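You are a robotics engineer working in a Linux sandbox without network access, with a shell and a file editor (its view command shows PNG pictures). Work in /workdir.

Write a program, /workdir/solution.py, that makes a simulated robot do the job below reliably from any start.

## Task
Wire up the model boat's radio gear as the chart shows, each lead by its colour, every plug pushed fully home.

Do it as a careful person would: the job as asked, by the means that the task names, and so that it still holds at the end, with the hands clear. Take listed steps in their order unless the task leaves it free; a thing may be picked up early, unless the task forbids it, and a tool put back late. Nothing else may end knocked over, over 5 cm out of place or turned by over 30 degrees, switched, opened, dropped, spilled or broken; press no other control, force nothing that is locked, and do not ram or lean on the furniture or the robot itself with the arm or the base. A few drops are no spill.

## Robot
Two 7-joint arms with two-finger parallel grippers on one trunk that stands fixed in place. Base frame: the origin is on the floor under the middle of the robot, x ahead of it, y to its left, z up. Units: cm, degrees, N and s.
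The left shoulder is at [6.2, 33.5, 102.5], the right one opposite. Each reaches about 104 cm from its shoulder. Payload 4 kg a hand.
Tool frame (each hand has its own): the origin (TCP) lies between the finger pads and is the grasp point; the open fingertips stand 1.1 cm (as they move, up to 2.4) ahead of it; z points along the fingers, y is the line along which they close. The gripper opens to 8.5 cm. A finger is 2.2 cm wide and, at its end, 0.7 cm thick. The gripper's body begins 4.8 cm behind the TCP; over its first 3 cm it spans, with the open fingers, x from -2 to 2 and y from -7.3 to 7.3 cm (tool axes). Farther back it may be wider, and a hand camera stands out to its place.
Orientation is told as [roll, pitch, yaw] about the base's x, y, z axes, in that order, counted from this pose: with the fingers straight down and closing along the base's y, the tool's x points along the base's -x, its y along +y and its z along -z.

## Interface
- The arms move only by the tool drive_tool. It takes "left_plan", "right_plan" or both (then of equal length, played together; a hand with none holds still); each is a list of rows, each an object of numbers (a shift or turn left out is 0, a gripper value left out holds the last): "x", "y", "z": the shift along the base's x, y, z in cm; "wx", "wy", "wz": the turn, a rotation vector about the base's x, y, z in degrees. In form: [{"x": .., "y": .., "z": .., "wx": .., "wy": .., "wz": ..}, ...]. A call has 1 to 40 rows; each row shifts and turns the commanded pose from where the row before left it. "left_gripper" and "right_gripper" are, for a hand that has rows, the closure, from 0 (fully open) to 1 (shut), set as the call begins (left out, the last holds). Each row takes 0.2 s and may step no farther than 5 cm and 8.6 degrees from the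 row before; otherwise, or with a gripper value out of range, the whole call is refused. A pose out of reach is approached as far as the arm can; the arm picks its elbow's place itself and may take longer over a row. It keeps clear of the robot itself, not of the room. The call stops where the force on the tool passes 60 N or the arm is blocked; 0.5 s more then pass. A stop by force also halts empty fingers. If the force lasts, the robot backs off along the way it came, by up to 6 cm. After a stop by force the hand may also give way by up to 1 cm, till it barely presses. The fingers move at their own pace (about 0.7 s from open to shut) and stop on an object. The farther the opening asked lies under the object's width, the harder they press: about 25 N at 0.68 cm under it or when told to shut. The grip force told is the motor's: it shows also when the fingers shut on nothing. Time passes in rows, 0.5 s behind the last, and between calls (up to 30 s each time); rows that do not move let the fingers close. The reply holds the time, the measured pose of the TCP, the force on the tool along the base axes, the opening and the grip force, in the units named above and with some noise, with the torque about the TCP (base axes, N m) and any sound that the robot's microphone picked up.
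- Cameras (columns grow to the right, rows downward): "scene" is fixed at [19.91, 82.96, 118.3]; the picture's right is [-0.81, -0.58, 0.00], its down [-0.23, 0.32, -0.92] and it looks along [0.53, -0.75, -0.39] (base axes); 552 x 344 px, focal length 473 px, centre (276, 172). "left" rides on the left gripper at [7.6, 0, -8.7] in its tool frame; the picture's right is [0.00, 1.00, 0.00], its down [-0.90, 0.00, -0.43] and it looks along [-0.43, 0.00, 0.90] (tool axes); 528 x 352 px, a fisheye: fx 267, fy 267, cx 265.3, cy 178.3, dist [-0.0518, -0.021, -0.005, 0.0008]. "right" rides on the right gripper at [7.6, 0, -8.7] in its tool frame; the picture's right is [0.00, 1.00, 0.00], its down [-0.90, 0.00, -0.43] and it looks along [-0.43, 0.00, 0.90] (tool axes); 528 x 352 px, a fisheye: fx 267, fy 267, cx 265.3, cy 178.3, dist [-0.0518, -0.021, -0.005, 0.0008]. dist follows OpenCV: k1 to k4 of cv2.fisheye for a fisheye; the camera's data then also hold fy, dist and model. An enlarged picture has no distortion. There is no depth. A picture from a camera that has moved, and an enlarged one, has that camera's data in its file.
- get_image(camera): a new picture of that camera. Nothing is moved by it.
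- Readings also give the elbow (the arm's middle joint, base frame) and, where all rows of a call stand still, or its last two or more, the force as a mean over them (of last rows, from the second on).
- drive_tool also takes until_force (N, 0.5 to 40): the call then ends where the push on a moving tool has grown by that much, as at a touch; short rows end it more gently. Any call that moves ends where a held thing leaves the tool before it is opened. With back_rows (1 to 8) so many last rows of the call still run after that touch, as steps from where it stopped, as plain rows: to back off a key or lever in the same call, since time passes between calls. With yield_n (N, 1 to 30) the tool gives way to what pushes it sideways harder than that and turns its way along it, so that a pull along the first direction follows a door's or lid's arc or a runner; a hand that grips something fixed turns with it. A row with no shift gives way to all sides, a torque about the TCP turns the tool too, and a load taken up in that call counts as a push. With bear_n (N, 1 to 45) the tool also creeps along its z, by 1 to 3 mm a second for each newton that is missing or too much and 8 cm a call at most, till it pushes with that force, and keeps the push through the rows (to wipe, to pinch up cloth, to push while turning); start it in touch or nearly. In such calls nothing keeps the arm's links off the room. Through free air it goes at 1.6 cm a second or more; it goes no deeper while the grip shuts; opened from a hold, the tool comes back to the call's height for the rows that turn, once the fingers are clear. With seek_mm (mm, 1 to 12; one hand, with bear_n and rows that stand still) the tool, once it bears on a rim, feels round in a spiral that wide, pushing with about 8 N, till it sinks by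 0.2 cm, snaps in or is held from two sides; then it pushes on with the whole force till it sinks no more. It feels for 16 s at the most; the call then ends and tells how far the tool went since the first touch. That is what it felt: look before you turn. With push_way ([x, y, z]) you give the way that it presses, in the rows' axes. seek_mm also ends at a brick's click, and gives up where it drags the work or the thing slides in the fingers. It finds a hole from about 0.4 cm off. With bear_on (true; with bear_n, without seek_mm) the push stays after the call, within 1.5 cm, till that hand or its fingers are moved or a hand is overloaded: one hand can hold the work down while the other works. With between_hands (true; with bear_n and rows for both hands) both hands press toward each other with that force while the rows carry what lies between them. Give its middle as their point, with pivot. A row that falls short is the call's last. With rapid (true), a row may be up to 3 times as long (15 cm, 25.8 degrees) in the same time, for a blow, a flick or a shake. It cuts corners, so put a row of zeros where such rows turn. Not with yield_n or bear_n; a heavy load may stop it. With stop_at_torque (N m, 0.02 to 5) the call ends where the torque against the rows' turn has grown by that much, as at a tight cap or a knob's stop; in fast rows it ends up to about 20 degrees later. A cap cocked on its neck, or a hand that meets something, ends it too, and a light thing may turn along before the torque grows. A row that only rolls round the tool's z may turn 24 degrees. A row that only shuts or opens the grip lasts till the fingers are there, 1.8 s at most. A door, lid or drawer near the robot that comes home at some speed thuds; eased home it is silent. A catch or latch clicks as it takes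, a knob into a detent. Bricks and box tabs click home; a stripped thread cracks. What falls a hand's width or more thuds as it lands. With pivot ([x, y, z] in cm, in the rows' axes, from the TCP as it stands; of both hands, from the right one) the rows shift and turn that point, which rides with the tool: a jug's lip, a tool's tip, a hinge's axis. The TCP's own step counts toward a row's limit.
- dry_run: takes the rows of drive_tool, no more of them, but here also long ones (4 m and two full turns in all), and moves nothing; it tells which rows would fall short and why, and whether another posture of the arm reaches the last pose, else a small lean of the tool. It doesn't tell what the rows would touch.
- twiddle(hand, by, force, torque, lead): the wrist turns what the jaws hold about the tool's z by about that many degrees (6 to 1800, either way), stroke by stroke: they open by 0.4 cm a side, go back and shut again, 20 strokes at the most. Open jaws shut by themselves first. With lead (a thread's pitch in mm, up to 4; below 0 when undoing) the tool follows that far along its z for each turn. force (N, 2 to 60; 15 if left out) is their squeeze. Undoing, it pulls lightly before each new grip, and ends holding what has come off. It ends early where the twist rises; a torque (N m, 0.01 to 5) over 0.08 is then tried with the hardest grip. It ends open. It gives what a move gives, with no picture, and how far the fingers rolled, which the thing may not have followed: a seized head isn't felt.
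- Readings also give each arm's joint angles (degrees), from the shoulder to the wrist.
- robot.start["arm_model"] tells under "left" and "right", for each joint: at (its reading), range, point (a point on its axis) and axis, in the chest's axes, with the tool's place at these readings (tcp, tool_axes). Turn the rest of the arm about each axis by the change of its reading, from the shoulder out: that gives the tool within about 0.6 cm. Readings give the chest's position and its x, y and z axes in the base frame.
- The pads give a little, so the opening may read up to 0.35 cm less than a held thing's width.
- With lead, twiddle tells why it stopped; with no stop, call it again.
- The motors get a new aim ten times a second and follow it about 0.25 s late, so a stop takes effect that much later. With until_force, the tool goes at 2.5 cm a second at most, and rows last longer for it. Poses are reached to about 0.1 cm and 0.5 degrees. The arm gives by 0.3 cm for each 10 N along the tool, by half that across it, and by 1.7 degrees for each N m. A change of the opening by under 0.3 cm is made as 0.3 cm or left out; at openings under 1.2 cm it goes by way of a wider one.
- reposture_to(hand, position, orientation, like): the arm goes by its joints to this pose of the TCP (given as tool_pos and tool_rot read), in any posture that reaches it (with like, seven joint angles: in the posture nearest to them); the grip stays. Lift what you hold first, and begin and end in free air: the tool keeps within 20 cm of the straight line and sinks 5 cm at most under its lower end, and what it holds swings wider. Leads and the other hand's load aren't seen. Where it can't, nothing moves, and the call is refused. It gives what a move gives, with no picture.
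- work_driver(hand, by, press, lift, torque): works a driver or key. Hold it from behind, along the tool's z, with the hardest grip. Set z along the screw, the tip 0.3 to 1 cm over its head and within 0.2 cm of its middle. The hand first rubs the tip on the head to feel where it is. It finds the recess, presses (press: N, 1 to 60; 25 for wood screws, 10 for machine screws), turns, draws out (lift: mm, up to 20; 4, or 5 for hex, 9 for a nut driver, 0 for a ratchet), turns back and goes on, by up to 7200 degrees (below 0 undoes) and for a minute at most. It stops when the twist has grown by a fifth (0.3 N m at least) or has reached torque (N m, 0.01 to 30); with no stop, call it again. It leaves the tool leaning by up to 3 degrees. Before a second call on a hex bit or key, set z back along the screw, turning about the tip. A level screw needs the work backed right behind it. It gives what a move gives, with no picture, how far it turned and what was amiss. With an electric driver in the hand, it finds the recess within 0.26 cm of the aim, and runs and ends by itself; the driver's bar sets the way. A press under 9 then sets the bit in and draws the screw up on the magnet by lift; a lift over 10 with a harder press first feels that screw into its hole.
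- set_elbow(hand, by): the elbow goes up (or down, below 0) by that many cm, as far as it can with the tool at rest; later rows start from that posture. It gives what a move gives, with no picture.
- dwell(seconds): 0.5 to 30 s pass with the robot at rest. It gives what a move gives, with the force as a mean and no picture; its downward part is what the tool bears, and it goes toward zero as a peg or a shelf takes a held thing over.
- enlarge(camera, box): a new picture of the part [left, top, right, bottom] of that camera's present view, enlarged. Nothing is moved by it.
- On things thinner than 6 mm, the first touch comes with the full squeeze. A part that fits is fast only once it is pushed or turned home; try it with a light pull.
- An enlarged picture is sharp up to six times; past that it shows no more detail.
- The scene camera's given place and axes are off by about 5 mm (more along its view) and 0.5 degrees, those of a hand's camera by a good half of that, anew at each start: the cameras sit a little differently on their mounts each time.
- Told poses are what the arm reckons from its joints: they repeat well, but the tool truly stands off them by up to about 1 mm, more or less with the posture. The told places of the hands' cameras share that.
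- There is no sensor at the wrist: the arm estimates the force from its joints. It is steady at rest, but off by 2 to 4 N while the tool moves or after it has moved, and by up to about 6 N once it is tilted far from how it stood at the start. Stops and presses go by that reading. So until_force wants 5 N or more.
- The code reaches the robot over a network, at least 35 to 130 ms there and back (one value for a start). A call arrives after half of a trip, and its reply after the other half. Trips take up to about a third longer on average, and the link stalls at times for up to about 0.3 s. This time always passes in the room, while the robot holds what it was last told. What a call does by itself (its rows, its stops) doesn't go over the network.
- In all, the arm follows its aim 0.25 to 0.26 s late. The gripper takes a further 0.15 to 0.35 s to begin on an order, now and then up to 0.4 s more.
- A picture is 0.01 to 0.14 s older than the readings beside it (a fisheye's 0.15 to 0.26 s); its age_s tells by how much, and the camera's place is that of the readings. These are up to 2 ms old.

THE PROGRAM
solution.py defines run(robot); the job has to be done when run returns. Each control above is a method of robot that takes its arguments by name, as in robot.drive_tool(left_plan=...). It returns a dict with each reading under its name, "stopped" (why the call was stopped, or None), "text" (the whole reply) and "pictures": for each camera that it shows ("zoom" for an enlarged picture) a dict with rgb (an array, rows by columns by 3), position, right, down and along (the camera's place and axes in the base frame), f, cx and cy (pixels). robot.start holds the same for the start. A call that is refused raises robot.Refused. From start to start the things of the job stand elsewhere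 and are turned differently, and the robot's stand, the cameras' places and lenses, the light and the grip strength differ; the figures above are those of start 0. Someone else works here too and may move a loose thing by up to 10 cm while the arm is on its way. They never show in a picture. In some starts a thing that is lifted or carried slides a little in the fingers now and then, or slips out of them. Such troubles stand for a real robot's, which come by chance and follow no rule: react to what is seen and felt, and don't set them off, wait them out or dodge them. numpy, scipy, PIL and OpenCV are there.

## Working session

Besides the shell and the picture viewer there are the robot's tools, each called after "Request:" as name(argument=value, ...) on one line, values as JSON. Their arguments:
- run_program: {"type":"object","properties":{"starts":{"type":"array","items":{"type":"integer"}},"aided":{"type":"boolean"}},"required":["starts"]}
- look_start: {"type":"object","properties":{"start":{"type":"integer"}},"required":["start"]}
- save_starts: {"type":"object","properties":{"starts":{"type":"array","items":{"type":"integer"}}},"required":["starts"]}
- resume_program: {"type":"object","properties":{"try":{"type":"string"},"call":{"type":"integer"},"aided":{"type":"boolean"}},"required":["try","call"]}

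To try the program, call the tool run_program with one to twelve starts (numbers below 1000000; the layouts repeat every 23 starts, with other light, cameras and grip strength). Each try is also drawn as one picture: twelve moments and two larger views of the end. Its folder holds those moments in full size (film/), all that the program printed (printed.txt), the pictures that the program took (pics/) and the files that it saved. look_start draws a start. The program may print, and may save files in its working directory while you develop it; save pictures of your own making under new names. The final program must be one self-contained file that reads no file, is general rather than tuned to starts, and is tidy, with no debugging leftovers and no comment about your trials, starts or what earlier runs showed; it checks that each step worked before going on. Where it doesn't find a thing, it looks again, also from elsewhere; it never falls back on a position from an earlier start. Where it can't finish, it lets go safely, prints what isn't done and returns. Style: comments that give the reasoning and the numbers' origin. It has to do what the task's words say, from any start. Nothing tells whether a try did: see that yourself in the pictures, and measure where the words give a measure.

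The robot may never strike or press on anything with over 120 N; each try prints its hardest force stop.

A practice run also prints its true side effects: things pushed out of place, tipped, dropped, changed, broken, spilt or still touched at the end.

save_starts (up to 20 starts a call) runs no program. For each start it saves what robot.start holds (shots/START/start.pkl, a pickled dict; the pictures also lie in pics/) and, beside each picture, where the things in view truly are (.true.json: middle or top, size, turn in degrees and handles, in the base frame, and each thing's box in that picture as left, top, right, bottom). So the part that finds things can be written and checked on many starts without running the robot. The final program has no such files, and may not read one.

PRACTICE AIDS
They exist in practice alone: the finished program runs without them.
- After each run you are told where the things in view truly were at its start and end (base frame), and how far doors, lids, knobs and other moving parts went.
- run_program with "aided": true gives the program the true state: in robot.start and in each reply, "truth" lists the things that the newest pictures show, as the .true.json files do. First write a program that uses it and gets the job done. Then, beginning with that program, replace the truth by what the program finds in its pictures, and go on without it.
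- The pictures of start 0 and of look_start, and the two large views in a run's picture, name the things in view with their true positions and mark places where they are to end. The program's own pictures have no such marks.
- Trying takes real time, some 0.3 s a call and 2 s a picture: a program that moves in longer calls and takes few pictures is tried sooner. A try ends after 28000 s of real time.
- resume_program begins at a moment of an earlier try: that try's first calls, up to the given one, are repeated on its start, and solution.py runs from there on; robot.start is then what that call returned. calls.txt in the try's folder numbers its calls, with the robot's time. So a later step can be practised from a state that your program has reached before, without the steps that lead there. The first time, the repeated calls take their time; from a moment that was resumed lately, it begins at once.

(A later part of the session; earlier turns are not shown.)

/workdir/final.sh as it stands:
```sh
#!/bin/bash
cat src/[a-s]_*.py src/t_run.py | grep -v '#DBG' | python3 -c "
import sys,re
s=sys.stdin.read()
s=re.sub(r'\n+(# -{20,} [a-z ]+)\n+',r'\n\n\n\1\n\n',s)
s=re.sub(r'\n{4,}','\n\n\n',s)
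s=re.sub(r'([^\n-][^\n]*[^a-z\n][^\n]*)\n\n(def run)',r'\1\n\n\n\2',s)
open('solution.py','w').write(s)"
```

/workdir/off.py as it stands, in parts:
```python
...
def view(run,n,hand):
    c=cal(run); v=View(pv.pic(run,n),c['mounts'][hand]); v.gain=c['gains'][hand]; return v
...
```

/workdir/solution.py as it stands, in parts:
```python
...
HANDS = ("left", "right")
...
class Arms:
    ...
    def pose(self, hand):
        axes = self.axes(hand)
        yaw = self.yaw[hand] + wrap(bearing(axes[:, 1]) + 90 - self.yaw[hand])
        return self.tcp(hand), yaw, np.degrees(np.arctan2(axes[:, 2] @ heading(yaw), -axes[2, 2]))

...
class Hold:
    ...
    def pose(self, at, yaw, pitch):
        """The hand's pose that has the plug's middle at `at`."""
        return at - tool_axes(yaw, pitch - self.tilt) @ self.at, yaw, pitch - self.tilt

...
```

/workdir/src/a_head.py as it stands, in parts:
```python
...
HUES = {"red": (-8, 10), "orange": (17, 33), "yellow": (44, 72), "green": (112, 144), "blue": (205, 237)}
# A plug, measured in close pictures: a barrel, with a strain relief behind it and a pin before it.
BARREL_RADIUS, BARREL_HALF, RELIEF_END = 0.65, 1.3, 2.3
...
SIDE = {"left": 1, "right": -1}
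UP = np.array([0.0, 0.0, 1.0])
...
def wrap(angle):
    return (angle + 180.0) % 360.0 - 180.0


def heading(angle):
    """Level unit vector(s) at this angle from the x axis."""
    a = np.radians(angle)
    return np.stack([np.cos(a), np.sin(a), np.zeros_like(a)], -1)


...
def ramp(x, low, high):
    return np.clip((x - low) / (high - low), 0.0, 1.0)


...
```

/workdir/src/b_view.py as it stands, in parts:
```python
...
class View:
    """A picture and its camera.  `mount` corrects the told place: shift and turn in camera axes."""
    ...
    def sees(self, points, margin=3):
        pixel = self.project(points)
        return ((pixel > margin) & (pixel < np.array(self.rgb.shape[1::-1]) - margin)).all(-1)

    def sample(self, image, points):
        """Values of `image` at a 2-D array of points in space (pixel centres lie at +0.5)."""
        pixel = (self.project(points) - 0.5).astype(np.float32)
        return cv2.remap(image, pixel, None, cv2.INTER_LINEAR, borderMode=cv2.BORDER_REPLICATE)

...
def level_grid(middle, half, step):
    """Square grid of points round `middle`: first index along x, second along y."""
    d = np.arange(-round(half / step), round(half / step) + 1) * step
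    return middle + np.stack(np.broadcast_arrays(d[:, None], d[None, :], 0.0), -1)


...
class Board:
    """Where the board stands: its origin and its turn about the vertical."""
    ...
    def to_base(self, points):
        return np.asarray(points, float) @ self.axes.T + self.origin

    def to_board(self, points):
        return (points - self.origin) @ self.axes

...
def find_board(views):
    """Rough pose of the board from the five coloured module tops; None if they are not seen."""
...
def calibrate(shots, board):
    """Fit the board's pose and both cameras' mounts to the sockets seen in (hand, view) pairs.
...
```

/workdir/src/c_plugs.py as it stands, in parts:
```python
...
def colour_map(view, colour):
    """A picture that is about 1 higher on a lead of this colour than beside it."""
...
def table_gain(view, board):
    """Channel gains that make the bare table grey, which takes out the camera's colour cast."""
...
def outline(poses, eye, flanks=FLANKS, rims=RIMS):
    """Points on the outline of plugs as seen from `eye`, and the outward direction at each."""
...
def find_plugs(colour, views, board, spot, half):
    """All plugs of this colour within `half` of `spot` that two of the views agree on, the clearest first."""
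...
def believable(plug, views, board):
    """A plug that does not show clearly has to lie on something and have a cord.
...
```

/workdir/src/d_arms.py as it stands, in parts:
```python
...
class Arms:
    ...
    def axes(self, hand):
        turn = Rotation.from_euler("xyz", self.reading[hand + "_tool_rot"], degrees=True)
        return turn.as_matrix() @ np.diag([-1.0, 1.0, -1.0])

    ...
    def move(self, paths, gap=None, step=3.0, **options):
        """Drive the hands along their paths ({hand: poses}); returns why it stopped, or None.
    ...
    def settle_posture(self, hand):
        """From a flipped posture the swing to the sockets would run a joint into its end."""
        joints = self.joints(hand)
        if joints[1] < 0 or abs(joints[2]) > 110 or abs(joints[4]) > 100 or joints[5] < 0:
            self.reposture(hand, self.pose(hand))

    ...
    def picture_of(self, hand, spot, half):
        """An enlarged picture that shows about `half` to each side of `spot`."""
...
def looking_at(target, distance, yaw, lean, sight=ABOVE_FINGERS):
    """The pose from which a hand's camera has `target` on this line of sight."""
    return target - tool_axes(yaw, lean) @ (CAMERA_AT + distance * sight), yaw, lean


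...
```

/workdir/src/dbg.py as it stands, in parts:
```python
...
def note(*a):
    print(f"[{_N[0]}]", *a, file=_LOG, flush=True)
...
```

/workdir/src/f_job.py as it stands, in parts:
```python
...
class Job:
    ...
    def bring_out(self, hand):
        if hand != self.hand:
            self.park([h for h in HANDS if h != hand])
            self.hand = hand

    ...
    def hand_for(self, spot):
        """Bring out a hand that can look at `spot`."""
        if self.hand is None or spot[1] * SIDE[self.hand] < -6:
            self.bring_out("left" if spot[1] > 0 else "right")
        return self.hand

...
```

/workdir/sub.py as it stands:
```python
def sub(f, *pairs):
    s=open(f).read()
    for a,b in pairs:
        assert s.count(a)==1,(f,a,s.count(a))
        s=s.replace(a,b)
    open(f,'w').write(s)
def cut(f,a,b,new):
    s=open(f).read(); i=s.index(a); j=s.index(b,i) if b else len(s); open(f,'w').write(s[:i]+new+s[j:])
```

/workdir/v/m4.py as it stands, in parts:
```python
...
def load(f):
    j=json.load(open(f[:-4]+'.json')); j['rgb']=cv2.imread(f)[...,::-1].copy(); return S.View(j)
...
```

View /workdir/v/a.png

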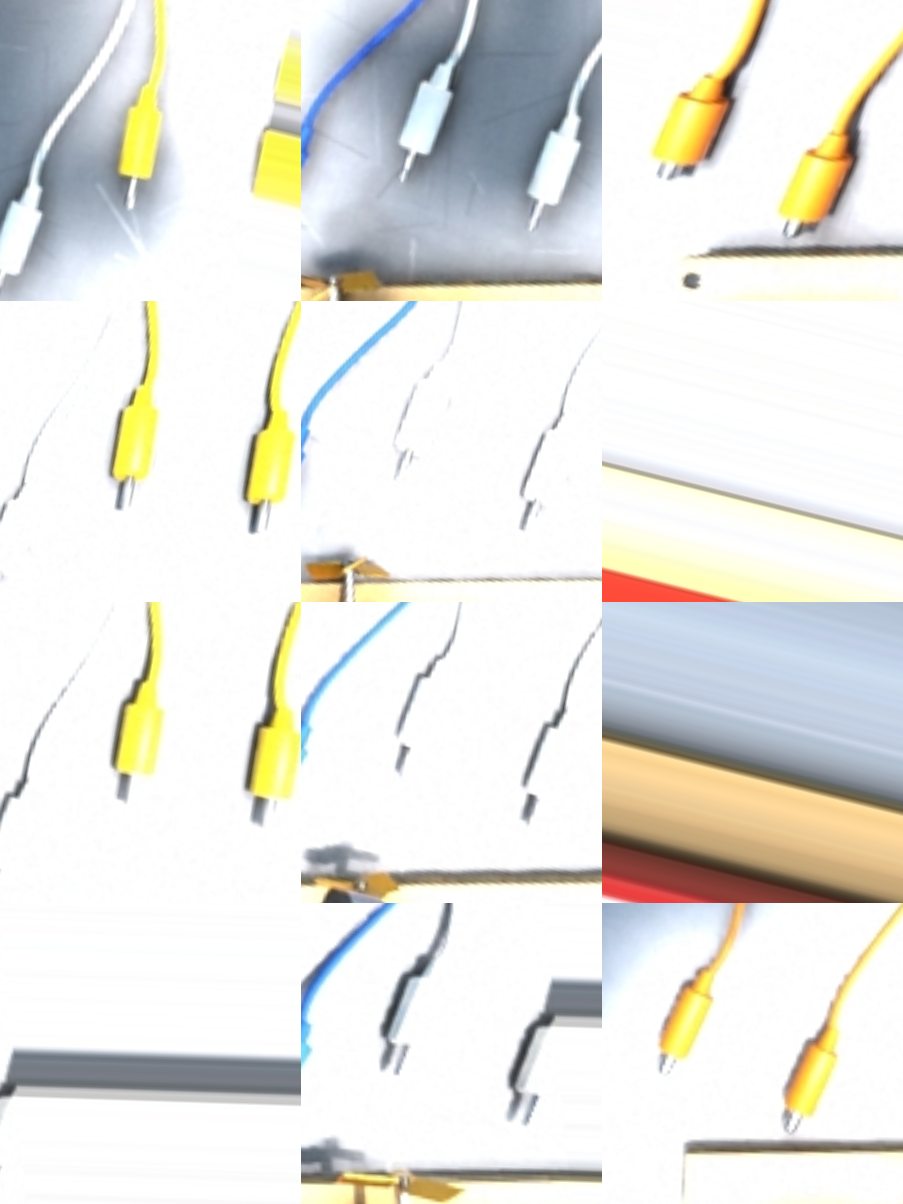

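```bash
cd /workdir && cp -r src old/src_034 && cp solution.py old/solution_034.py && cat sub.py && cat build.sh && nproc && grep -n "DBG" src/b_view.py src/c_plugs.py | head -5; grep -n "def colour_map" -r src; grep -n "gains\|\.gain" -r src
cat > v/daz.py <<'E'
"""Offline: survey + first looks of saved runs, with the pictures brightened to a table level."""
import sys,cv2,glob,numpy as np,json,pickle,os,importlib.util
from multiprocessing import Pool
cv2.setNumThreads(1)
def module(path):
    sp=importlib.util.spec_from_file_location('S',path); m=importlib.util.module_from_spec(sp); sp.loader.exec_module(m); return m
S=module(os.environ.get('SOL','solution.py'))
def pic(f):
    j=json.load(open(f[:-4]+'.json')); j['rgb']=cv2.imread(f)[...,::-1].copy(); return j
def files(d): return sorted(glob.glob(d+'/pics/*zoom.png'),key=lambda f:int(f.split('/')[-1].split('_')[0]))
def setup(d):
    c='v/cal_'+d.split('/')[-1]+'.pkl'
    if not os.path.exists(c):
        first=[sorted(glob.glob(f'{d}/pics/00[1-9]_{n}.png'))[0] for n in ('scene','left','right')]
        b=S.find_board([S.View(pic(f)) for f in first]); fs=files(d)
        b,m,n=S.calibrate([(S.HANDS[i%2],S.View(pic(f))) for i,f in enumerate(fs[:14])],b)
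        pickle.dump((b.pose,m),open(c,'wb'))
    p,m=pickle.load(open(c,'rb')); return S.Board(p),m
def level(view,board):
    grid=S.level_grid(board.to_base([20.0,board.to_board(view.at)[1],0.0]),9.0,0.3)
    rgb=view.sample(view.rgb,grid)[view.sees(grid)].astype(float)
    return np.median(rgb[rgb.sum(1)>=np.median(rgb.sum(1))].mean(1))
def brighten(p,g):
    p=dict(p); p['rgb']=np.clip(p['rgb']*g,0,255).astype(np.uint8); return p
def triples(d):
    """(files) of consecutive high views"""
    fs=files(d)[16:]; out=[]; cur=[]
    for f in fs:
        j=json.load(open(f[:-4]+'.json'))
        if j['position'][2]>103 and j['along'][2]<-0.93: cur.append(f)
        else: cur=[]
        if len(cur)==3: out.append(cur); cur=[]
    return out
E
python3 - <<'E'
import sys; sys.path.insert(0,'/workdir/v')
import os; os.chdir('/workdir')
from daz import *
for st in (100,104,105):
    d=f'runs/034_start{st}'
    b,m=setup(d); fs=files(d)
    print(st,b.pose.round(2),[level(S.View(pic(f)),b) for f in fs[14:16]],len(triples(d)))
    for t in triples(d)[:6]: print([f.split('/')[-1][:4] for f in t],[np.round(pic(f)['position']).tolist() for f in t],round(pic(t[0])['f']))
E
```

```text
def sub(f, *pairs):
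    s=open(f).read()
    for a,b in pairs:
        assert s.count(a)==1,(f,a,s.count(a))
        s=s.replace(a,b)
    open(f,'w').write(s)
def cut(f,a,b,new):
    s=open(f).read(); i=s.index(a); j=s.index(b,i) if b else len(s); open(f,'w').write(s[:i]+new+s[j:])
#!/bin/bash
# build.sh tailfile : development build
cd /workdir; cat src/[a-z]_*.py 2>/dev/null >/dev/null
cat $(ls src/[a-s]_*.py) src/dbg.py $1 > solution.py; python3 -m py_compile solution.py
2
src/b_view.py:194:    note("calib", np.round(x, 2), len(seen), good.sum(), np.sqrt((misses(x, seen)[good] ** 2).mean()).round(3))  #DBG
src/b_view.py:195:    keep("calib", dict(x=x, seen=[(h, v.told_at, v.told_axes, v.focal, v.middle, n, p, d) for h, v, n, p, d in seen]))  #DBG
src/c_plugs.py:20:def colour_map(view, colour):
src/a_head.py:7:For each plug: find it in three views, grasp it, turn it in the pads against a module's
src/a_head.py:49:# the sockets and this far from that socket, it ends against the board's edge, where no finger fits.
src/b_view.py:15:        self.maps, self.gain = {}, np.ones(3, np.float32)
src/t_res.py:12:    arms.gains = {h: np.array(m, np.float32) for h, m in {'left': [0.974910318851471, 0.9962335228919983, 1.0308284759521484], 'right': [0.9860464930534363, 0.9921383261680603, 1.0229885578155518]}.items()}
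src/c_plugs.py:23:        rgb = cv2.GaussianBlur(view.rgb.astype(np.float32), (0, 0), 0.7) * view.gain
src/c_plugs.py:28:            hue -= 5 * ramp(view.rgb[..., 0], 245, 254)  # where red is overexposed, green gains on it
src/c_plugs.py:36:    """Channel gains that make the bare table grey, which takes out the camera's colour cast."""
src/c_plugs.py:193:        gains = totals[:, None] + seen - 0.8 * ((next_ways - ways[:, None]) ** 2).sum(-1) - buried
src/c_plugs.py:194:        i, j = np.unravel_index(np.argsort(-gains.ravel())[:80], gains.shape)
src/c_plugs.py:196:        ways, totals = next_ways[i, j], gains[i, j]
src/d_arms.py:16:        self.gains = dict.fromkeys(HANDS, np.ones(3, np.float32))
src/d_arms.py:162:        view.gain = self.gains[hand]
src/f_job.py:6:# nearer first; `in_danger`: its mate, if that would roll against the board.
src/f_job.py:83:        arms.gains = {h: table_gain(arms.picture(h, WIDE_BOX), self.board) for h in HANDS}
src/f_job.py:85:        keep("cal", dict(board=self.board.pose, mounts=arms.mounts, gains=arms.gains))  #DBG
src/f_job.py:232:        """With which hand and hold this plug can be taken to which socket, and what speaks against each."""
src/f_job.py:437:        """Set the pin against a module's back and push on till the plug has turned in the pads to a good tilt."""
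100 [6.071e+01 5.920e+00 7.407e+01 7.000e-02] [np.float64(153.66666666666666), np.float64(170.66666666666666)] 25
['036_', '038_', '040_'] [[66.0, 34.0, 109.0], [78.0, 43.0, 109.0], [78.0, 25.0, 109.0]] 365
['043_', '045_', '047_'] [[66.0, 10.0, 109.0], [80.0, 16.0, 109.0], [76.0, -1.0, 109.0]] 367
['052_', '055_', '057_'] [[66.0, -18.0, 109.0], [76.0, -7.0, 109.0], [79.0, -25.0, 109.0]] 367
['060_', '062_', '064_'] [[75.0, -5.0, 106.0], [83.0, 6.0, 106.0], [88.0, -11.0, 106.0]] 539
['067_', '069_', '071_'] [[66.0, -8.0, 109.0], [76.0, 4.0, 109.0], [80.0, -14.0, 109.0]] 365
['090_', '092_', '094_'] [[71.0, -7.0, 106.0], [81.0, 4.0, 106.0], [85.0, -13.0, 106.0]] 542
104 [6.083e+01 9.700e-01 7.395e+01 1.000e-02] [np.float64(255.0), np.float64(131.66666666666666)] 525
['037_', '039_', '041_'] [[66.0, 29.0, 109.0], [78.0, 38.0, 109.0], [78.0, 20.0, 109.0]] 367
['044_', '046_', '048_'] [[66.0, 6.0, 109.0], [80.0, 11.0, 109.0], [76.0, -6.0, 109.0]] 367
['054_', '057_', '059_'] [[66.0, -22.0, 109.0], [77.0, -12.0, 108.0], [79.0, -30.0, 109.0]] 367
['063_', '066_', '068_'] [[69.0, 24.0, 106.0], [82.0, 32.0, 106.0], [81.0, 14.0, 106.0]] 539
['123_', '126_', '128_'] [[67.0, 19.0, 106.0], [80.0, 26.0, 106.0], [77.0, 8.0, 106.0]] 539
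['171_', '173_', '176_'] [[67.0, -17.0, 106.0], [77.0, -6.0, 106.0], [80.0, -24.0, 106.0]] 539
105 [60.71  0.87 73.94 -0.16] [np.float64(210.33333333333334), np.float64(192.66666666666666)] 31
['036_', '038_', '040_'] [[66.0, 29.0, 109.0], [78.0, 38.0, 108.0], [77.0, 20.0, 109.0]] 367
['043_', '045_', '048_'] [[66.0, 5.0, 109.0], [80.0, 11.0, 108.0], [75.0, -6.0, 109.0]] 369
['053_', '056_', '058_'] [[66.0, -22.0, 109.0], [77.0, -12.0, 109.0], [79.0, -30.0, 109.0]] 365
['062_', '065_', '067_'] [[62.0, 10.0, 106.0], [76.0, 16.0, 106.0], [72.0, -2.0, 106.0]] 539
['125_', '127_', '129_'] [[60.0, 7.0, 106.0], [73.0, 13.0, 106.0], [69.0, -4.0, 106.0]] 539
['132_', '134_', '136_'] [[65.0, 14.0, 108.0], [78.0, 21.0, 108.0], [75.0, 3.0, 109.0]] 367
```

```bash
cd /workdir && sed -n 15,45p src/c_plugs.py && sed -n 10,20p src/d_arms.py && sed -n 156,168p src/d_arms.py && sed -n 78,150p src/f_job.py && grep -n "DBG" src/f_job.py | wc -l
```

```text
def pin_way(poses):
    pitch = np.radians(poses[..., 4:])
    return -np.cos(pitch) * heading(poses[..., 3]) - np.sin(pitch) * UP


def colour_map(view, colour):
    """A picture that is about 1 higher on a lead of this colour than beside it."""
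    if colour not in view.maps:
        rgb = cv2.GaussianBlur(view.rgb.astype(np.float32), (0, 0), 0.7) * view.gain
        if colour == "white":  # white is told by being brighter than what is next to it, in light or shade
            view.maps[colour] = np.log(rgb.min(2) + 10.0) / 0.3
        else:
            hue, saturation, value = cv2.split(cv2.cvtColor(rgb, cv2.COLOR_RGB2HSV))
            hue -= 5 * ramp(view.rgb[..., 0], 245, 254)  # where red is overexposed, green gains on it
            low, high = HUES[colour]
            beyond = np.abs(wrap(hue - (low + high) / 2)) - (high - low) / 2
            view.maps[colour] = ((1 - ramp(beyond, 0, 3.7)) * ramp(saturation, 0.25, 0.6) * ramp(value, 10, 25)).astype(np.float32)
    return view.maps[colour]


def table_gain(view, board):
    """Channel gains that make the bare table grey, which takes out the camera's colour cast."""
    grid = level_grid(board.to_base([20.0, board.to_board(view.at)[1], 0.0]), 9.0, 0.3)
    rgb = view.sample(view.rgb, grid)[view.sees(grid)].astype(np.float32) + 1.0
    lit = rgb[rgb.sum(1) >= np.median(rgb.sum(1))]
    tint = np.median(lit / lit.mean(1, keepdims=True), axis=0)
    return np.clip(1.0 / tint, 0.85, 1.18).astype(np.float32)


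# A plug's outline.  Flanks: place along the axis, radius.  Rims: place, radius, and angles round
# the half of the rim that shows, without its middle, which the pin or the cord hides.
    """

    def __init__(self, robot):
        self.robot = robot
        self.reading = dict(robot.start)
        self.mounts = dict.fromkeys(HANDS, np.zeros(6))
        self.gains = dict.fromkeys(HANDS, np.ones(3, np.float32))
        self.heard = set()
        # The cameras' told places stand off the tools' by a fixed 1 to 2 mm; all is reckoned in the cameras' terms.
        self.offsets = {h: np.zeros(3) for h in HANDS}
        self.offsets = {h: robot.start["pictures"][h]["position"] - self.tcp(h) - self.axes(h) @ CAMERA_AT for h in HANDS}
        if joints[1] < 0 or abs(joints[2]) > 110 or abs(joints[4]) > 100 or joints[5] < 0:
            self.reposture(hand, self.pose(hand))

    def picture(self, hand, box=None):
        reply = self.call("get_image", camera=hand) if box is None else self.call("enlarge", camera=hand, box=box)
        view = View(reply["pictures"][hand if box is None else "zoom"], self.mounts[hand])
        view.gain = self.gains[hand]
        self.offsets[hand] += 0.3 * (view.told_at - self.tcp(hand) - self.axes(hand) @ CAMERA_AT)  # averages out the rounding
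        return view

    def picture_of(self, hand, spot, half):
        """An enlarged picture that shows about `half` to each side of `spot`."""
        view, at, axes = self.first[hand]
        self.board, arms.mounts, counts = calibrate(shots, board)
        note("views", counts)  #DBG
        if min(counts.values()) < 3:
            raise Setback("the sockets do not show well enough")
        arms.move({h: [looking_at(self.board.to_base([17, 30 * SIDE[h], 0]), 36, 0, 26)] for h in HANDS})
        arms.gains = {h: table_gain(arms.picture(h, WIDE_BOX), self.board) for h in HANDS}
        self.planner = Planner(arms, self.board, self.filled)
        keep("cal", dict(board=self.board.pose, mounts=arms.mounts, gains=arms.gains))  #DBG

    def bring_out(self, hand):
        if hand != self.hand:
            self.park([h for h in HANDS if h != hand])
            self.hand = hand

    def park(self, hands):
        """Take these hands to their own sides, high up and out of each other's way."""
        arms = self.arms
        places = {h: (np.array([50.0, 52.0 * SIDE[h], self.board.table + 30]), 0.0, 10.0) for h in hands}
        for _ in range(3):
            away = [h for h in hands if not arms.is_at(h, places[h])]
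            if not away:
                return
            arms.move({h: [raised(arms.pose(h), max(0.0, self.board.table + 24 - arms.tcp(h)[2])), places[h]] for h in away})
            for hand in away:
                if not arms.is_at(hand, places[hand]) and arms.tcp(hand)[2] > self.board.table + 15:
                    arms.reposture(hand, places[hand])
        raise Setback("a hand does not get out of the way")

    def hand_for(self, spot):
        """Bring out a hand that can look at `spot`."""
        if self.hand is None or spot[1] * SIDE[self.hand] < -6:
            self.bring_out("left" if spot[1] > 0 else "right")
        return self.hand

    def picture_from(self, spot, half, offset, height):
        """A picture of `spot` from this high over it, shifted by `offset` (outward, leftward)."""
        arms, hand = self.arms, self.hand_for(spot)
        yaw = 0.6 * arms.outward(hand, spot)
        eye = spot + offset[0] * heading(yaw) + offset[1] * heading(yaw + 90) + height * UP
        arms.move({hand: [looking_at(eye, 0.0, yaw, 20.0)]}, gap=8.5)
        arms.settle_posture(hand)
        return arms.picture_of(hand, spot, half)

    def look(self, spot, half):
        """The loose plugs within `half` of `spot`, from three views some 35 degrees apart."""
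        board = self.board
        spot = np.r_[spot[:2], board.table + 1.0]
        self.views = [self.picture_from(spot, half, offset, 26.0 + 0.4 * half) for offset in ((-10, 0), (2, 9), (2, -9))]
        # An arm's small errors of angle make all that it sees up to 0.4 cm too high or too low.
        # Plugs that lie flat tell by how much.
        errors = self.height_errors[self.hand]
        error = np.median(errors or [0.0])
        for view in self.views:
            view.at = view.at - error * UP
        plugs = []
        for colour in CHART:
            loose = len(self.missing(colour))
            found = [p for p in (find_plugs(colour, self.views, board, spot, half) if loose else [])
                     if all(np.linalg.norm(p.at - board.socket(s) - BARREL_HALF * UP) > 1.5 for s in self.filled)]
            if found: note("  ", colour, *[f"{p.score:.2f}{(p.pose - [0, 0, board.table, 0, 0]).round(1)}" for p in found[:3]])  #DBG
            found = [p for p in found if believable(p, self.views, board)][:loose]
            if len(found) == loose > 0 or (found and colour not in self.last_seen):
                self.last_seen[colour] = np.mean([p.at for p in found], axis=0)
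            plugs += found
        heights = [p.at[2] + error - board.table - BARREL_RADIUS for p in plugs if p.score > PLUG_SURE and abs(p.pitch) < 4]
        errors += [h for h in heights if abs(h) < 0.6]
        self.planner.loose = [settle(p, board, np.median(errors or [0.0]) - error) for p in plugs]
        keep("look", dict(hand=self.hand, spot=spot, half=half, error=error))  #DBG
        return self.planner.loose

    def survey(self):
        """Look along the table behind the board.

35
```

```bash
cd /workdir && python3 - <<'E'
from sub import *
cut('src/c_plugs.py','def colour_map','# A plug\'s outline.','''def colour_map(view, colour):
    """A picture that is about 1 higher on a lead of this colour than beside it."""
    if colour not in view.maps:
        gain = np.clip(view.table.mean() / view.table, 0.85, 1.18)  # the table is grey: this takes out the colour cast
        rgb = cv2.GaussianBlur(view.rgb.astype(np.float32), (0, 0), 0.7) * gain.astype(np.float32)
        overexposed = view.table.mean() > BRIGHT_TABLE
        if colour == "white":  # white is told by being brighter than what is next to it, in light or shade
            burnt = overexposed * ramp((rgb / gain).min(2), 238, 252)  # brighter still than the picture can show
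            view.maps[colour] = (np.log(rgb.min(2) + 10.0) / 0.3 + 0.7 * burnt).astype(np.float32)
        else:
            hue, saturation, value = cv2.split(cv2.cvtColor(rgb, cv2.COLOR_RGB2HSV))
            vivid, burnt = ramp(saturation, 0.25, 0.6) * ramp(value, 10, 25), ramp(view.rgb[..., 0], 245, 254)
            hue -= 5 * burnt  # where red is overexposed, green gains on it
            if overexposed:
                # That may go so far that orange turns yellow.  Its shaded flanks, a tenth of it or more, stay orange.
                warm, orange = (vivid * hue_share(hue, HUES["orange"][0], HUES[c][1]) for c in ("yellow", "orange"))
                near_warm, near_orange = (cv2.GaussianBlur(part, (0, 0), view.focal[0] / 50) for part in (warm, orange))
                hue[(warm > 0) & (view.rgb[..., 0] > 225) & (near_orange > 0.1 * near_warm)] = np.mean(HUES["orange"])
            view.maps[colour] = hue_share(hue, *HUES[colour]) * vivid
    return view.maps[colour]


def hue_share(hue, low, high):
    """1 between these hues, and falling off within half the gap between red and orange."""
    return (1 - ramp(np.abs(wrap(hue - (low + high) / 2)) - (high - low) / 2, 0, 3.7)).astype(np.float32)


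def table_colour(view, board):
    """How this camera shows the bare table where it is lit."""
    grid = level_grid(board.to_base([20.0, board.to_board(view.at)[1], 0.0]), 9.0, 0.3)
    rgb = view.sample(view.rgb, grid)[view.sees(grid)].astype(np.float32) + 1.0
    lit = rgb[rgb.sum(1) >= np.median(rgb.sum(1))]
    return np.median(lit / lit.mean(1, keepdims=True), axis=0) * np.median(lit.mean(1))


''')
sub('src/b_view.py',('self.maps, self.gain = {}, np.ones(3, np.float32)','self.maps, self.table = {}, USUAL_TABLE'))
sub('src/d_arms.py',('self.gains = dict.fromkeys(HANDS, np.ones(3, np.float32))','self.tables = dict.fromkeys(HANDS, USUAL_TABLE)'),
    ('view.gain = self.gains[hand]','view.table = self.tables[hand]'))
sub('src/f_job.py',('arms.gains = {h: table_gain(','arms.tables = {h: table_colour('),('gains=arms.gains))  #DBG','tables=arms.tables))  #DBG\n        note("tables", arms.tables)  #DBG'))
sub('src/a_head.py',('# A plug, measured in close','''# How a camera shows the lit table.  From the brighter value on, white and orange leads on it burn out.
USUAL_TABLE, BRIGHT_TABLE = np.full(3, 150.0), 195.0
# A plug, measured in close'''))
E
./final.sh; cat > v/daz1.py <<'E'
from daz import *
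OLD=module('old/solution_034.py')
def views(M,t,m,hand,tab,g):
    out=[]
    for f in t:
        v=M.View(brighten(pic(f),g),m[hand])
        if M is OLD: v.gain=np.clip(tab.mean()/tab,.85,1.18).astype(np.float32)
        else: v.table=tab
        out.append(v)
    return out
def find(M,vs,b,spot,half,colours):
    return {c:[p for p in M.find_plugs(c,vs,b,spot,half) if M.believable(p,vs,b)] for c in colours}
def job(a):
    d,target=a
    b,m=setup(d); fs=files(d); res=[]
    for k,(y,hand) in enumerate(((28,'left'),(2,'left'),(-22,'right'))):
        t=triples(d)[k]; p=pic(fs[14+(hand=='right')])
        tab=S.table_colour(S.View(p,m[hand]),b); spot=b.to_base([15.,y,1.])
        cols=list(S.CHART)
        c=f'v/ref_{d.split("/")[-1]}_{k}.pkl'
        if not os.path.exists(c):
            pickle.dump({c_:[(p.at,p.score) for p in ps] for c_,ps in find(OLD,views(OLD,t,m,hand,tab,1),b,spot,19,cols).items()},open(c,'wb'))
        ref=pickle.load(open(c,'rb'))
        g=target/tab.mean(); tab2=S.table_colour(S.View(brighten(p,g),m[hand]),b)
        for M,n in ((OLD,'old'),(S,'new')):
            if n not in WHICH: continue
            got=find(M,views(M,t,m,hand,tab2,g),b,spot,19,cols)
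            for c in cols:
                r=[x for x in ref[c] if np.linalg.norm((x[0]-spot)[:2])<17]
                hit=sum(any(np.linalg.norm(p.at-x[0])<0.5 for p in got[c]) for x in r)
                false=[p for p in got[c] if all(np.linalg.norm(p.at-x[0])>1.2 for x in ref[c]) and np.linalg.norm((p.at-spot)[:2])<17]
                res.append((n,c,len(r),hit,len(false)))
                if n=='new' and false: print(d,k,target,c,'false',[(b.to_board(p.at).round(1),round(p.score,2)) for p in false])
    return target,res
WHICH=sys.argv[1].split(',')
if __name__=='__main__':
    import collections
    ds=[f'runs/034_start{s}' for s in sys.argv[3].split(',')]
    for d in ds: setup(d)
    tot=collections.defaultdict(lambda:np.zeros(3,int))
    with Pool(2) as P:
        for target,res in P.imap(job,[(d,float(t)) for t in sys.argv[2].split(',') for d in ds]):
            for n,c,*x in res: tot[target,n,c]+=x
    for t,n in sorted({k[:2] for k in tot}): print(t,n,'  '.join(f'{c} {tot[t,n,c][1]}/{tot[t,n,c][0]}+{tot[t,n,c][2]}' for c in S.CHART))
E
time PYTHONPATH=v timeout 570 python3 v/daz1.py old,new 200,225,245,300 100,101,102,106,107,109
```

```text
Traceback (most recent call last):
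  File "/workdir/v/daz1.py", line 1, in <module>
    from daz import *
  File "/workdir/v/daz.py", line 2, in <module>
    import sys,cv2,glob,numpy as np,json,pickle,os,importlib.util
ModuleNotFoundError: No module named 'cv2'

real	0m0.059s
user	0m0.052s
sys	0m0.006s
```

```bash
cd /workdir && time timeout 570 python3 v/daz1.py old,new 200,225,245,300 100,101,102,106,107,109
```

```text
200.0 new red 16/16+0  orange 12/12+0  blue 14/14+0  yellow 13/13+0  green 12/12+0  white 19/20+0
200.0 old red 16/16+0  orange 10/12+0  blue 14/14+0  yellow 13/13+0  green 12/12+0  white 15/20+0
225.0 new red 16/16+0  orange 12/12+0  blue 14/14+0  yellow 13/13+0  green 12/12+0  white 18/20+0
225.0 old red 16/16+0  orange 3/12+0  blue 14/14+0  yellow 13/13+0  green 12/12+0  white 7/20+0
245.0 new red 15/16+0  orange 12/12+0  blue 12/14+0  yellow 13/13+0  green 11/12+0  white 16/20+0
245.0 old red 15/16+0  orange 1/12+0  blue 12/14+0  yellow 13/13+0  green 11/12+0  white 0/20+0
300.0 new red 12/16+0  orange 8/12+0  blue 0/14+0  yellow 5/13+0  green 4/12+0  white 0/20+0
300.0 old red 12/16+0  orange 0/12+0  blue 0/14+0  yellow 7/13+0  green 4/12+0  white 0/20+0
real	8m44.925s
user	16m38.635s
sys	0m1.143s
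```

```bash
cd /workdir && cat > v/daz2.py <<'E'
from daz import *
d='runs/034_start104'
b,m=setup(d); fs=files(d)
tab=S.table_colour(S.View(pic(fs[14]),m['left']),b); print(tab)
T={'red':[[79.4,22.6],[79.1,17.1]],'orange':[[73.8,40.5],[71.5,35.4]],'blue':[[76.2,8.3],[73.1,3.7]],'yellow':[[76.8,-12.5],[75.8,-17.9]]}
def job(t):
    vs=[S.View(pic(f),m['left']) for f in t]
    for v in vs: v.table=tab
    A=sum(np.eye(3)-np.outer(v.axes[:,2],v.axes[:,2]) for v in vs)
    half=19. if vs[0].focal[0]<450 else 12.5
    ats=np.array([v.at for v in vs]); mid=(ats[1]+ats[2])/2; spot=mid+(ats[0]-mid)*2/12; spot[2]=75
    out=f"{t[0][-13:-9]} {spot[:2].round()} {half}"
    for c in S.CHART:
        ps=S.find_plugs(c,vs,b,spot,half)
        ps=[p for p in ps if b.to_board(p.at)[0]>7]
        if ps: out+=f'\n   {c} '+' '.join(f"{p.at.round(1)}{p.score:.2f}{'*' if S.believable(p,vs,b) else ''}" for p in ps)
    return out
if __name__=='__main__':
    ts=triples(d); pick=ts[:2]+ts[3:5]
    seen=set()
    for t in ts[5:]:
        p=np.array(pic(t[1])['position']); k=tuple(p.round())
        if p[1]>25 and k not in seen: seen.add(k); pick.append(t)
    with Pool(2) as P:
        for o in P.imap(job,pick[:12]): print(o)
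E
time python3 v/daz2.py
```

```text
[256. 256. 256.]
/037 [76. 29.] 19.0
   red [79.5 22.7 74.7]0.69* [79.1 17.2 74.8]0.67
   orange [71.5 35.5 74.6]0.50
   white [89.8 16.9 75.1]0.59 [69.5 35.5 80.6]0.39 [68.1 36.2 76.1]0.35
/044 [76.  3.] 19.0
   red [79.5 17.4 74. ]0.47 [79.3 22.5 75.1]0.41
   yellow [ 77.1 -12.3  74.8]0.60* [ 76.1 -17.7  74.9]0.37
   white [89.8 18.4 74.8]0.78 [89.8 17.  74.9]0.73 [89.9 20.4 74.6]0.62 [ 68.1 -15.1  75.6]0.50 [ 68.  -18.2  75.7]0.47 [73.3 -7.3 75.1]0.36 [75.4 -2.2 75.1]0.36 [ 79.3 -19.3  74.5]0.35 [68.   1.8 82.6]0.34
/063 [79. 22.] 12.5
   red [79.4 22.7 74.8]0.72* [79.1 17.2 74.8]0.70*
   orange [71.5 35.5 74.8]0.58*
   white [89.7 16.6 75.2]0.51 [70.  34.5 75.6]0.48 [68.1 32.1 76.2]0.47 [69.6 23.8 81.2]0.47 [68.5 34.5 76.5]0.41 [88.9 25.2 74.2]0.35
/123 [77. 17.] 12.5
   red [76.3 18.5 74.9]0.84*
   white [69.8 25.6 81.3]0.37 [69.5 27.  80.5]0.35
/531 [75. 20.] 19.0
   orange [71.5 35.5 74.6]0.31
/537 [74. 40.] 19.0
   orange [71.5 35.5 74.8]0.66 [73.8 40.5 74.7]0.65
/565 [61. 20.] 19.0
   orange [71.5 35.4 74.8]0.61*
/571 [61. 44.] 19.0
   orange [74.  40.4 74.7]0.53 [71.6 35.4 74.8]0.51 [72.4 40.4 77.6]0.42
   white [77.6 58.6 74.8]0.41
/596 [74. 27.] 19.0
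   orange [71.5 35.5 74.7]0.76* [73.8 40.5 74.7]0.34
   white [89.8 17.4 75. ]0.48 [68.  34.5 75.6]0.45 [69.4 35.8 74.4]0.44
/673 [74. 33.] 19.0
   orange [73.8 40.5 74.8]0.69 [71.5 35.5 74.8]0.64
   white [90.  16.9 74.8]0.50 [69.6 18.9 75.1]0.47 [90.  15.2 74.7]0.40 [68.7 35.8 78.8]0.37 [69.2 31.  80.9]0.37
/758 [74. 33.] 19.0
   orange [73.8 40.5 74.8]0.69 [71.5 35.5 74.7]0.51
   white [68.7 35.6 78.7]0.46 [69.2 36.5 80.9]0.40 [69.2 31.2 80.5]0.37
/818 [74. 40.] 19.0
   orange [71.5 35.5 74.9]0.52 [73.8 40.5 74.7]0.48
   white [69.9 35.6 76.5]0.37 [69.  37.7 79.9]0.35
real	0m41.518s
user	1m12.170s
sys	0m0.764s
```

```bash
cd /workdir && cat > v/daz3.py <<'E'
from daz import *
d='runs/034_start104'
b,m=setup(d); fs=files(d)
tab=S.table_colour(S.View(pic(fs[14]),m['left']),b)
rows=[]
for ns,c,p in ((('537','539','541'),'orange',[75,37,74.6]),(('044','046','048'),'blue',[76,6,74.6]),(('037','039','041'),'red',[80,20,74.6]),(('044','046','048'),'yellow',[77,-15,74.6])):
    row=[]
    for n in ns:
        v=S.View(pic(f'{d}/pics/{n}_zoom.png'),m['left']); v.table=tab
        g=S.level_grid(np.array(p),6,0.06)[::-1,::-1]
        im=v.sample(v.rgb,g); mp=v.sample(S.colour_map(v,c),g)
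        row+=[im[...,::-1],np.repeat((mp*255).astype(np.uint8)[...,None],3,2)]
        hs=cv2.cvtColor(im.astype(np.float32),cv2.COLOR_RGB2HSV); q=hs[hs[...,1]>0.4]
        print(c,n,np.percentile(q[:,0],[10,50,90]).round(),np.percentile(q[:,1],[10,50,90]).round(2))
    rows.append(np.hstack(row))
cv2.imwrite('v/a.png',np.vstack(rows))
E
python3 v/daz3.py
```

```text
orange 537 [35. 50. 59.] [0.45 0.58 0.73]
orange 539 [25. 40. 55.] [0.45 0.58 0.77]
orange 541 [21. 24. 34.] [0.47 0.64 0.78]
blue 044 [205. 211. 220.] [0.46 0.59 0.7 ]
blue 046 [193. 208. 219.] [0.43 0.53 0.67]
blue 048 [200. 211. 222.] [0.44 0.58 0.67]
red 037 [  0.   2. 359.] [0.47 0.63 0.72]
red 039 [  0.   2. 359.] [0.45 0.57 0.7 ]
red 041 [  0. 357. 360.] [0.46 0.62 0.7 ]
yellow 044 [54. 60. 60.] [0.47 0.62 0.72]
yellow 046 [52. 60. 60.] [0.45 0.58 0.72]
yellow 048 [58. 59. 60.] [0.46 0.6  0.71]
```

View /workdir/v/a.png

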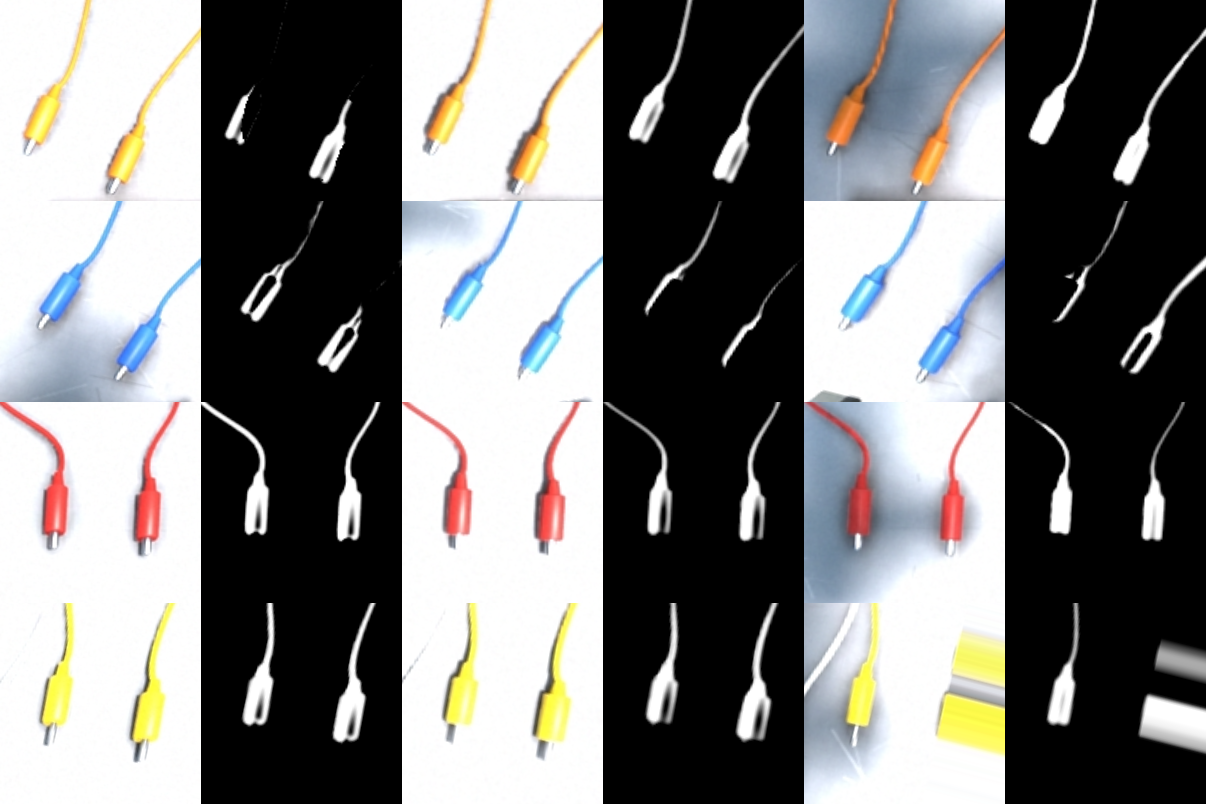

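```bash
cd /workdir && python3 - <<'E'
from sub import *
cut('src/c_plugs.py','def colour_map','def table_colour','''def colour_map(view, colour):
    """A picture that is about 1 higher on a lead of this colour than beside it."""
    if colour not in view.maps:
        raw, overexposed = cv2.GaussianBlur(view.rgb.astype(np.float32), (0, 0), 0.7), view.table.mean() > BRIGHT_TABLE
        rgb = raw * np.clip(view.table.mean() / view.table, 0.85, 1.18).astype(np.float32)  # makes the table grey
        if colour == "white":  # white is told by being brighter than what is next to it, in light or shade
            burnt = overexposed * ramp(raw.min(2), 238, 252)  # brighter still than the picture can show
            view.maps[colour] = (np.log(rgb.min(2) + 10.0) / 0.3 + 0.7 * burnt).astype(np.float32)
        else:
            hue, saturation, value = cv2.split(cv2.cvtColor(rgb, cv2.COLOR_RGB2HSV))
            hue -= 5 * ramp(view.rgb[..., 0], 245, 254)  # where red is overexposed, green gains on it
            if overexposed:
                hue, saturation = restored(hue, saturation, ramp(raw.max(2), 220, 245), view.focal[0] / 35)
            view.maps[colour] = hue_share(hue, *HUES[colour]) * ramp(saturation, 0.25, 0.6) * ramp(value, 10, 25)
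    return view.maps[colour]


def hue_share(hue, low, high):
    """1 between these hues, and falling off within half the gap between red and orange."""
    return (1 - ramp(np.abs(wrap(hue - (low + high) / 2)) - (high - low) / 2, 0, 3.7)).astype(np.float32)


def restored(hue, saturation, burnt, reach):
    """Hue and saturation as they would be if the brightest channel were not burnt out.

    Burning makes all colours pale, blue turn cyan and orange turn yellow.  But the shaded flanks of an
    orange lead, a tenth of it or more within `reach` pixels, keep to the near side of the wood's hue.
    """
    saturation = saturation * (1 + 0.45 * burnt)
    warm, orange = (ramp(saturation, 0.25, 0.6) * hue_share(hue, HUES["orange"][0], high) for high in (HUES["yellow"][1], 36))
    flanked = cv2.GaussianBlur(orange, (0, 0), reach) > 0.1 * cv2.GaussianBlur(warm, (0, 0), reach)
    hue = np.where((burnt > 0.2) & (warm > 0) & flanked, np.mean(HUES["orange"]), hue)
    return np.where((burnt > 0.2) & (hue_share(hue, 180, HUES["blue"][1]) > 0), np.mean(HUES["blue"]), hue), saturation


''')
E
./final.sh; python3 v/daz3.py >/dev/null; python3 v/daz2.py | grep -v "^   white"
```

```text
[256. 256. 256.]
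/037 [76. 29.] 19.0
   red [79.1 17.2 74.8]0.79* [79.5 22.7 74.7]0.77*
   orange [71.5 35.5 74.8]0.86* [73.8 40.5 74.7]0.79*
   blue [76.3  8.4 74.8]0.59*
/044 [76.  3.] 19.0
   red [79.1 17.1 74.9]0.68* [79.4 22.7 74.8]0.67
   blue [73.2  3.8 74.8]0.82* [76.2  8.4 74.8]0.63*
   yellow [ 77.1 -12.3  74.9]0.83* [ 76.1 -17.7  74.9]0.71*
/063 [79. 22.] 12.5
   red [79.5 22.7 74.8]0.88* [79.1 17.2 74.8]0.81*
   orange [71.5 35.4 75. ]0.93*
   blue [76.3  8.5 74.9]0.47
/123 [77. 17.] 12.5
   red [76.3 18.5 74.8]0.94*
   blue [76.3  8.4 74.9]0.75* [73.2  3.8 74.9]0.62
/531 [75. 20.] 19.0
   orange [73.8 40.4 75. ]0.87* [71.4 35.5 74.7]0.86*
   blue [76.3  8.3 74.7]0.77* [73.2  3.7 74.7]0.66*
/537 [74. 40.] 19.0
   orange [71.5 35.4 74.8]0.86* [73.8 40.5 74.8]0.83*
/565 [61. 20.] 19.0
   orange [71.4 35.4 74.9]0.85* [73.7 40.3 75. ]0.75*
   blue [73.2  3.8 74.8]0.80* [76.2  8.4 74.8]0.68*
/571 [61. 44.] 19.0
   orange [73.8 40.4 74.9]0.74* [71.6 35.4 74.9]0.72*
/596 [74. 27.] 19.0
   orange [71.4 35.5 74.8]0.84* [73.8 40.5 74.9]0.74*
   blue [76.3  8.5 74.9]0.67*
/673 [74. 33.] 19.0
   orange [73.8 40.5 74.8]0.86* [71.5 35.5 74.8]0.84*
/758 [74. 33.] 19.0
   orange [73.8 40.5 74.9]0.75* [71.5 35.5 74.8]0.75
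/818 [74. 40.] 19.0
   orange [71.5 35.5 74.9]0.81* [73.8 40.5 74.8]0.71
```

View /workdir/v/a.png

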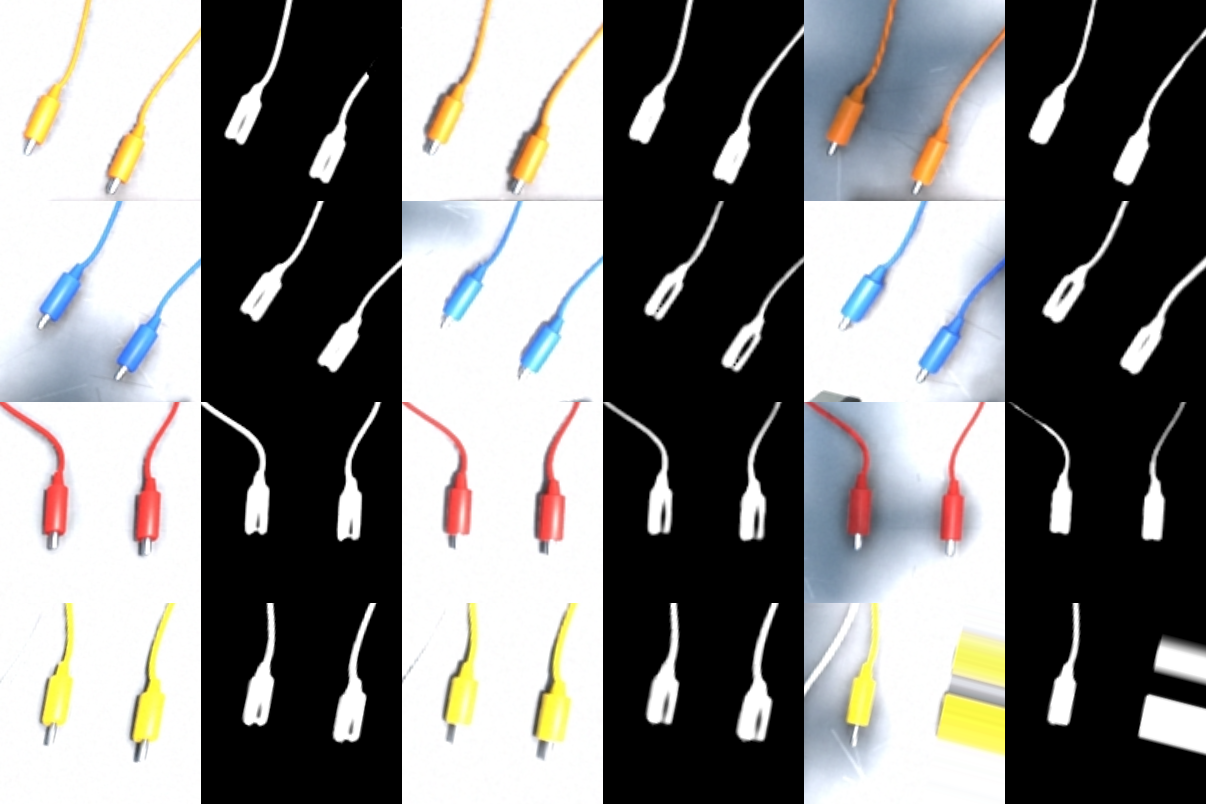

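```bash
cd /workdir && python3 - <<'E'
from sub import *
cut('src/f_job.py','    def hand_for(self, spot):','        # An arm\'s small errors of angle','''    def hand_for(self, spot, wanted=None):
        """Bring out a hand that can look at `spot`: the one that is wanted, if that keeps it clear of the other."""
        if wanted and spot[1] * SIDE[wanted] > -38:
            self.bring_out(wanted)
        elif self.hand is None or spot[1] * SIDE[self.hand] < -6:
            self.bring_out("left" if spot[1] > 0 else "right")
        return self.hand

    def picture_from(self, spot, half, offset, height, wanted=None):
        """A picture of `spot` from this high over it, shifted by `offset` (outward, leftward)."""
        arms, hand = self.arms, self.hand_for(spot, wanted)
        outward, short = arms.outward(hand, spot), 0.6 * max(0.0, -spot[1] * SIDE[hand] - 6)  # far across, it looks aslant
        yaw, lean = 0.6 * outward, 20.0 + np.degrees(np.arctan(short / height))
        eye = spot + offset[0] * heading(yaw) + offset[1] * heading(yaw + 90) + height * UP - short * heading(outward)
        arms.move({hand: [looking_at(eye, 0.0, yaw, lean)]}, gap=8.5)
        arms.settle_posture(hand)
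        return arms.picture_of(hand, spot, half)

    def look(self, spot, half, wanted=None):
        """The loose plugs within `half` of `spot`, from three views some 35 degrees apart."""
        board = self.board
        spot = np.r_[spot[:2], board.table + 1.0]
        self.views = [self.picture_from(spot, half, offset, 26.0 + 0.4 * half, wanted) for offset in ((-10, 0), (2, 9), (2, -9))]
''')
E
grep -n "def study" -A 42 src/f_job.py; grep -n "seen = fit_plug" -B3 -A6 src/f_job.py; cat src/t_run.py
```

```text
175:    def study(self, colour, spot):
176-        """The loose plugs of a colour at `spot`, from views that have them near the middle."""
177-        for _ in range(2):
178-            plugs = [p for p in self.look(spot, 12.5) if p.colour == colour]
179-            central = [p for p in plugs if np.linalg.norm((p.at - spot)[:2]) < 9.5]
180-            if central or not plugs:
181-                return central
182-            spot = plugs[0].at
183-        return []
184-
185-    def search(self, colour):
186-        """The loose plugs of a colour: looked for where they were, then wherever else they may have got to."""
187-        board, anchor = self.board, self.anchor(colour)
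188-        plugs = self.study(colour, self.last_seen[colour]) if colour in self.last_seen else []
189-        middle = np.mean([SOCKETS[s][0] for s in CHART[colour]]) if anchor is None else board.to_board(anchor)[1]
190-        spots = [(14, 0), (13, 20), (13, -20)]
191-        if anchor is None:
192-            spots += [(14, 42), (14, -42), (14, 64), (14, -64), (0, 0), (0, 24), (0, -24)]
193-        for x, y in spots:
194-            if not plugs and abs(middle + y) < 58:
195-                rough = [p.at for p in self.look(board.to_base([x, np.clip(middle + y, -46, 46), 0]), 19.0) if p.colour == colour]
196-                plugs = rough and self.study(colour, np.mean(rough, axis=0) if np.ptp(rough, axis=0).max() < 13 else rough[0])
197-        return plugs
198-
199-    def anchor(self, colour):
200-        """The tail of this lead's plug that is already in, or None."""
201-        return next((self.board.socket(s) + (BARREL_HALF + RELIEF_END) * UP for s in CHART[colour] if s in self.filled), None)
202-
203-    # ------------------------------------------------------------ one plug
204-
205-    def work_on(self, colour, may_wait):
206-        """Take one step with this lead.  Returns True if it had better wait till the others are out of its way.
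207-
208-        Of the ways that are open, the plainest is taken; each time that one is tried it counts for less.
209-        """
210-        plugs, empty = self.search(colour), self.missing(colour)
211-        full = [s for s in CHART[colour] if s in self.filled]
212-        options = [option for plug in plugs for option in self.ways_to_take(plug)]
213-        tidy = [option for option in options if option.crossed < CROSSED]
214-        begun = full or any(count for (lead, _), count in self.tried.items() if lead == colour)
215-        if not tidy and may_wait and not begun:
216-            note("WAIT", colour)  #DBG
217-            return True
369-        beside = Hold(hold.at * [1, 0, 1] + [0, np.clip(hold.at[1], -0.45, 0.45), 0], hold.tilt)
370-        self.hover(planner.grasp(hand, plug, beside), gap=APPROACH_GAP)
371-        # One view does not tell the height, so that is kept.
372:        seen = fit_plug(plug, [arms.picture(hand, CLOSE_BOX)], [0.4, 0.4, 0.0, 6.0, 0.0])
373-        note("  close", round(seen.score, 2), seen.pose - plug.pose)  #DBG
374-        if seen.score < PLUG_SEEN:
375-            raise Setback(f"the {plug.colour} plug is not where it was")
376-        pose = planner.grasp(hand, seen, beside)
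377-        arms.go(hand, drawn_back(pose, 1.8), step=0.5, until_force=BUMP)
378-        beyond = 0.3 * (hold.pivot[2] > FINGERTIP - DEEPEST + 0.01)  # feel for the table, if it is that near


def run(robot):
    job = Job(robot)
    job.attempt(job.wire)
    if job.planner is not None:
        job.attempt(job.park, HANDS)
    for colour in CHART:
        for socket in job.missing(colour):
            print(f"not done: the {colour} lead is not plugged into {socket}")
    if len(job.filled) == len(SOCKETS) and not job.checked:
        print("not done: not every plug could be seen to be fully home")
    print(job.checked, len(job.filled), round(_time.time() - _T0))  #DBG
```

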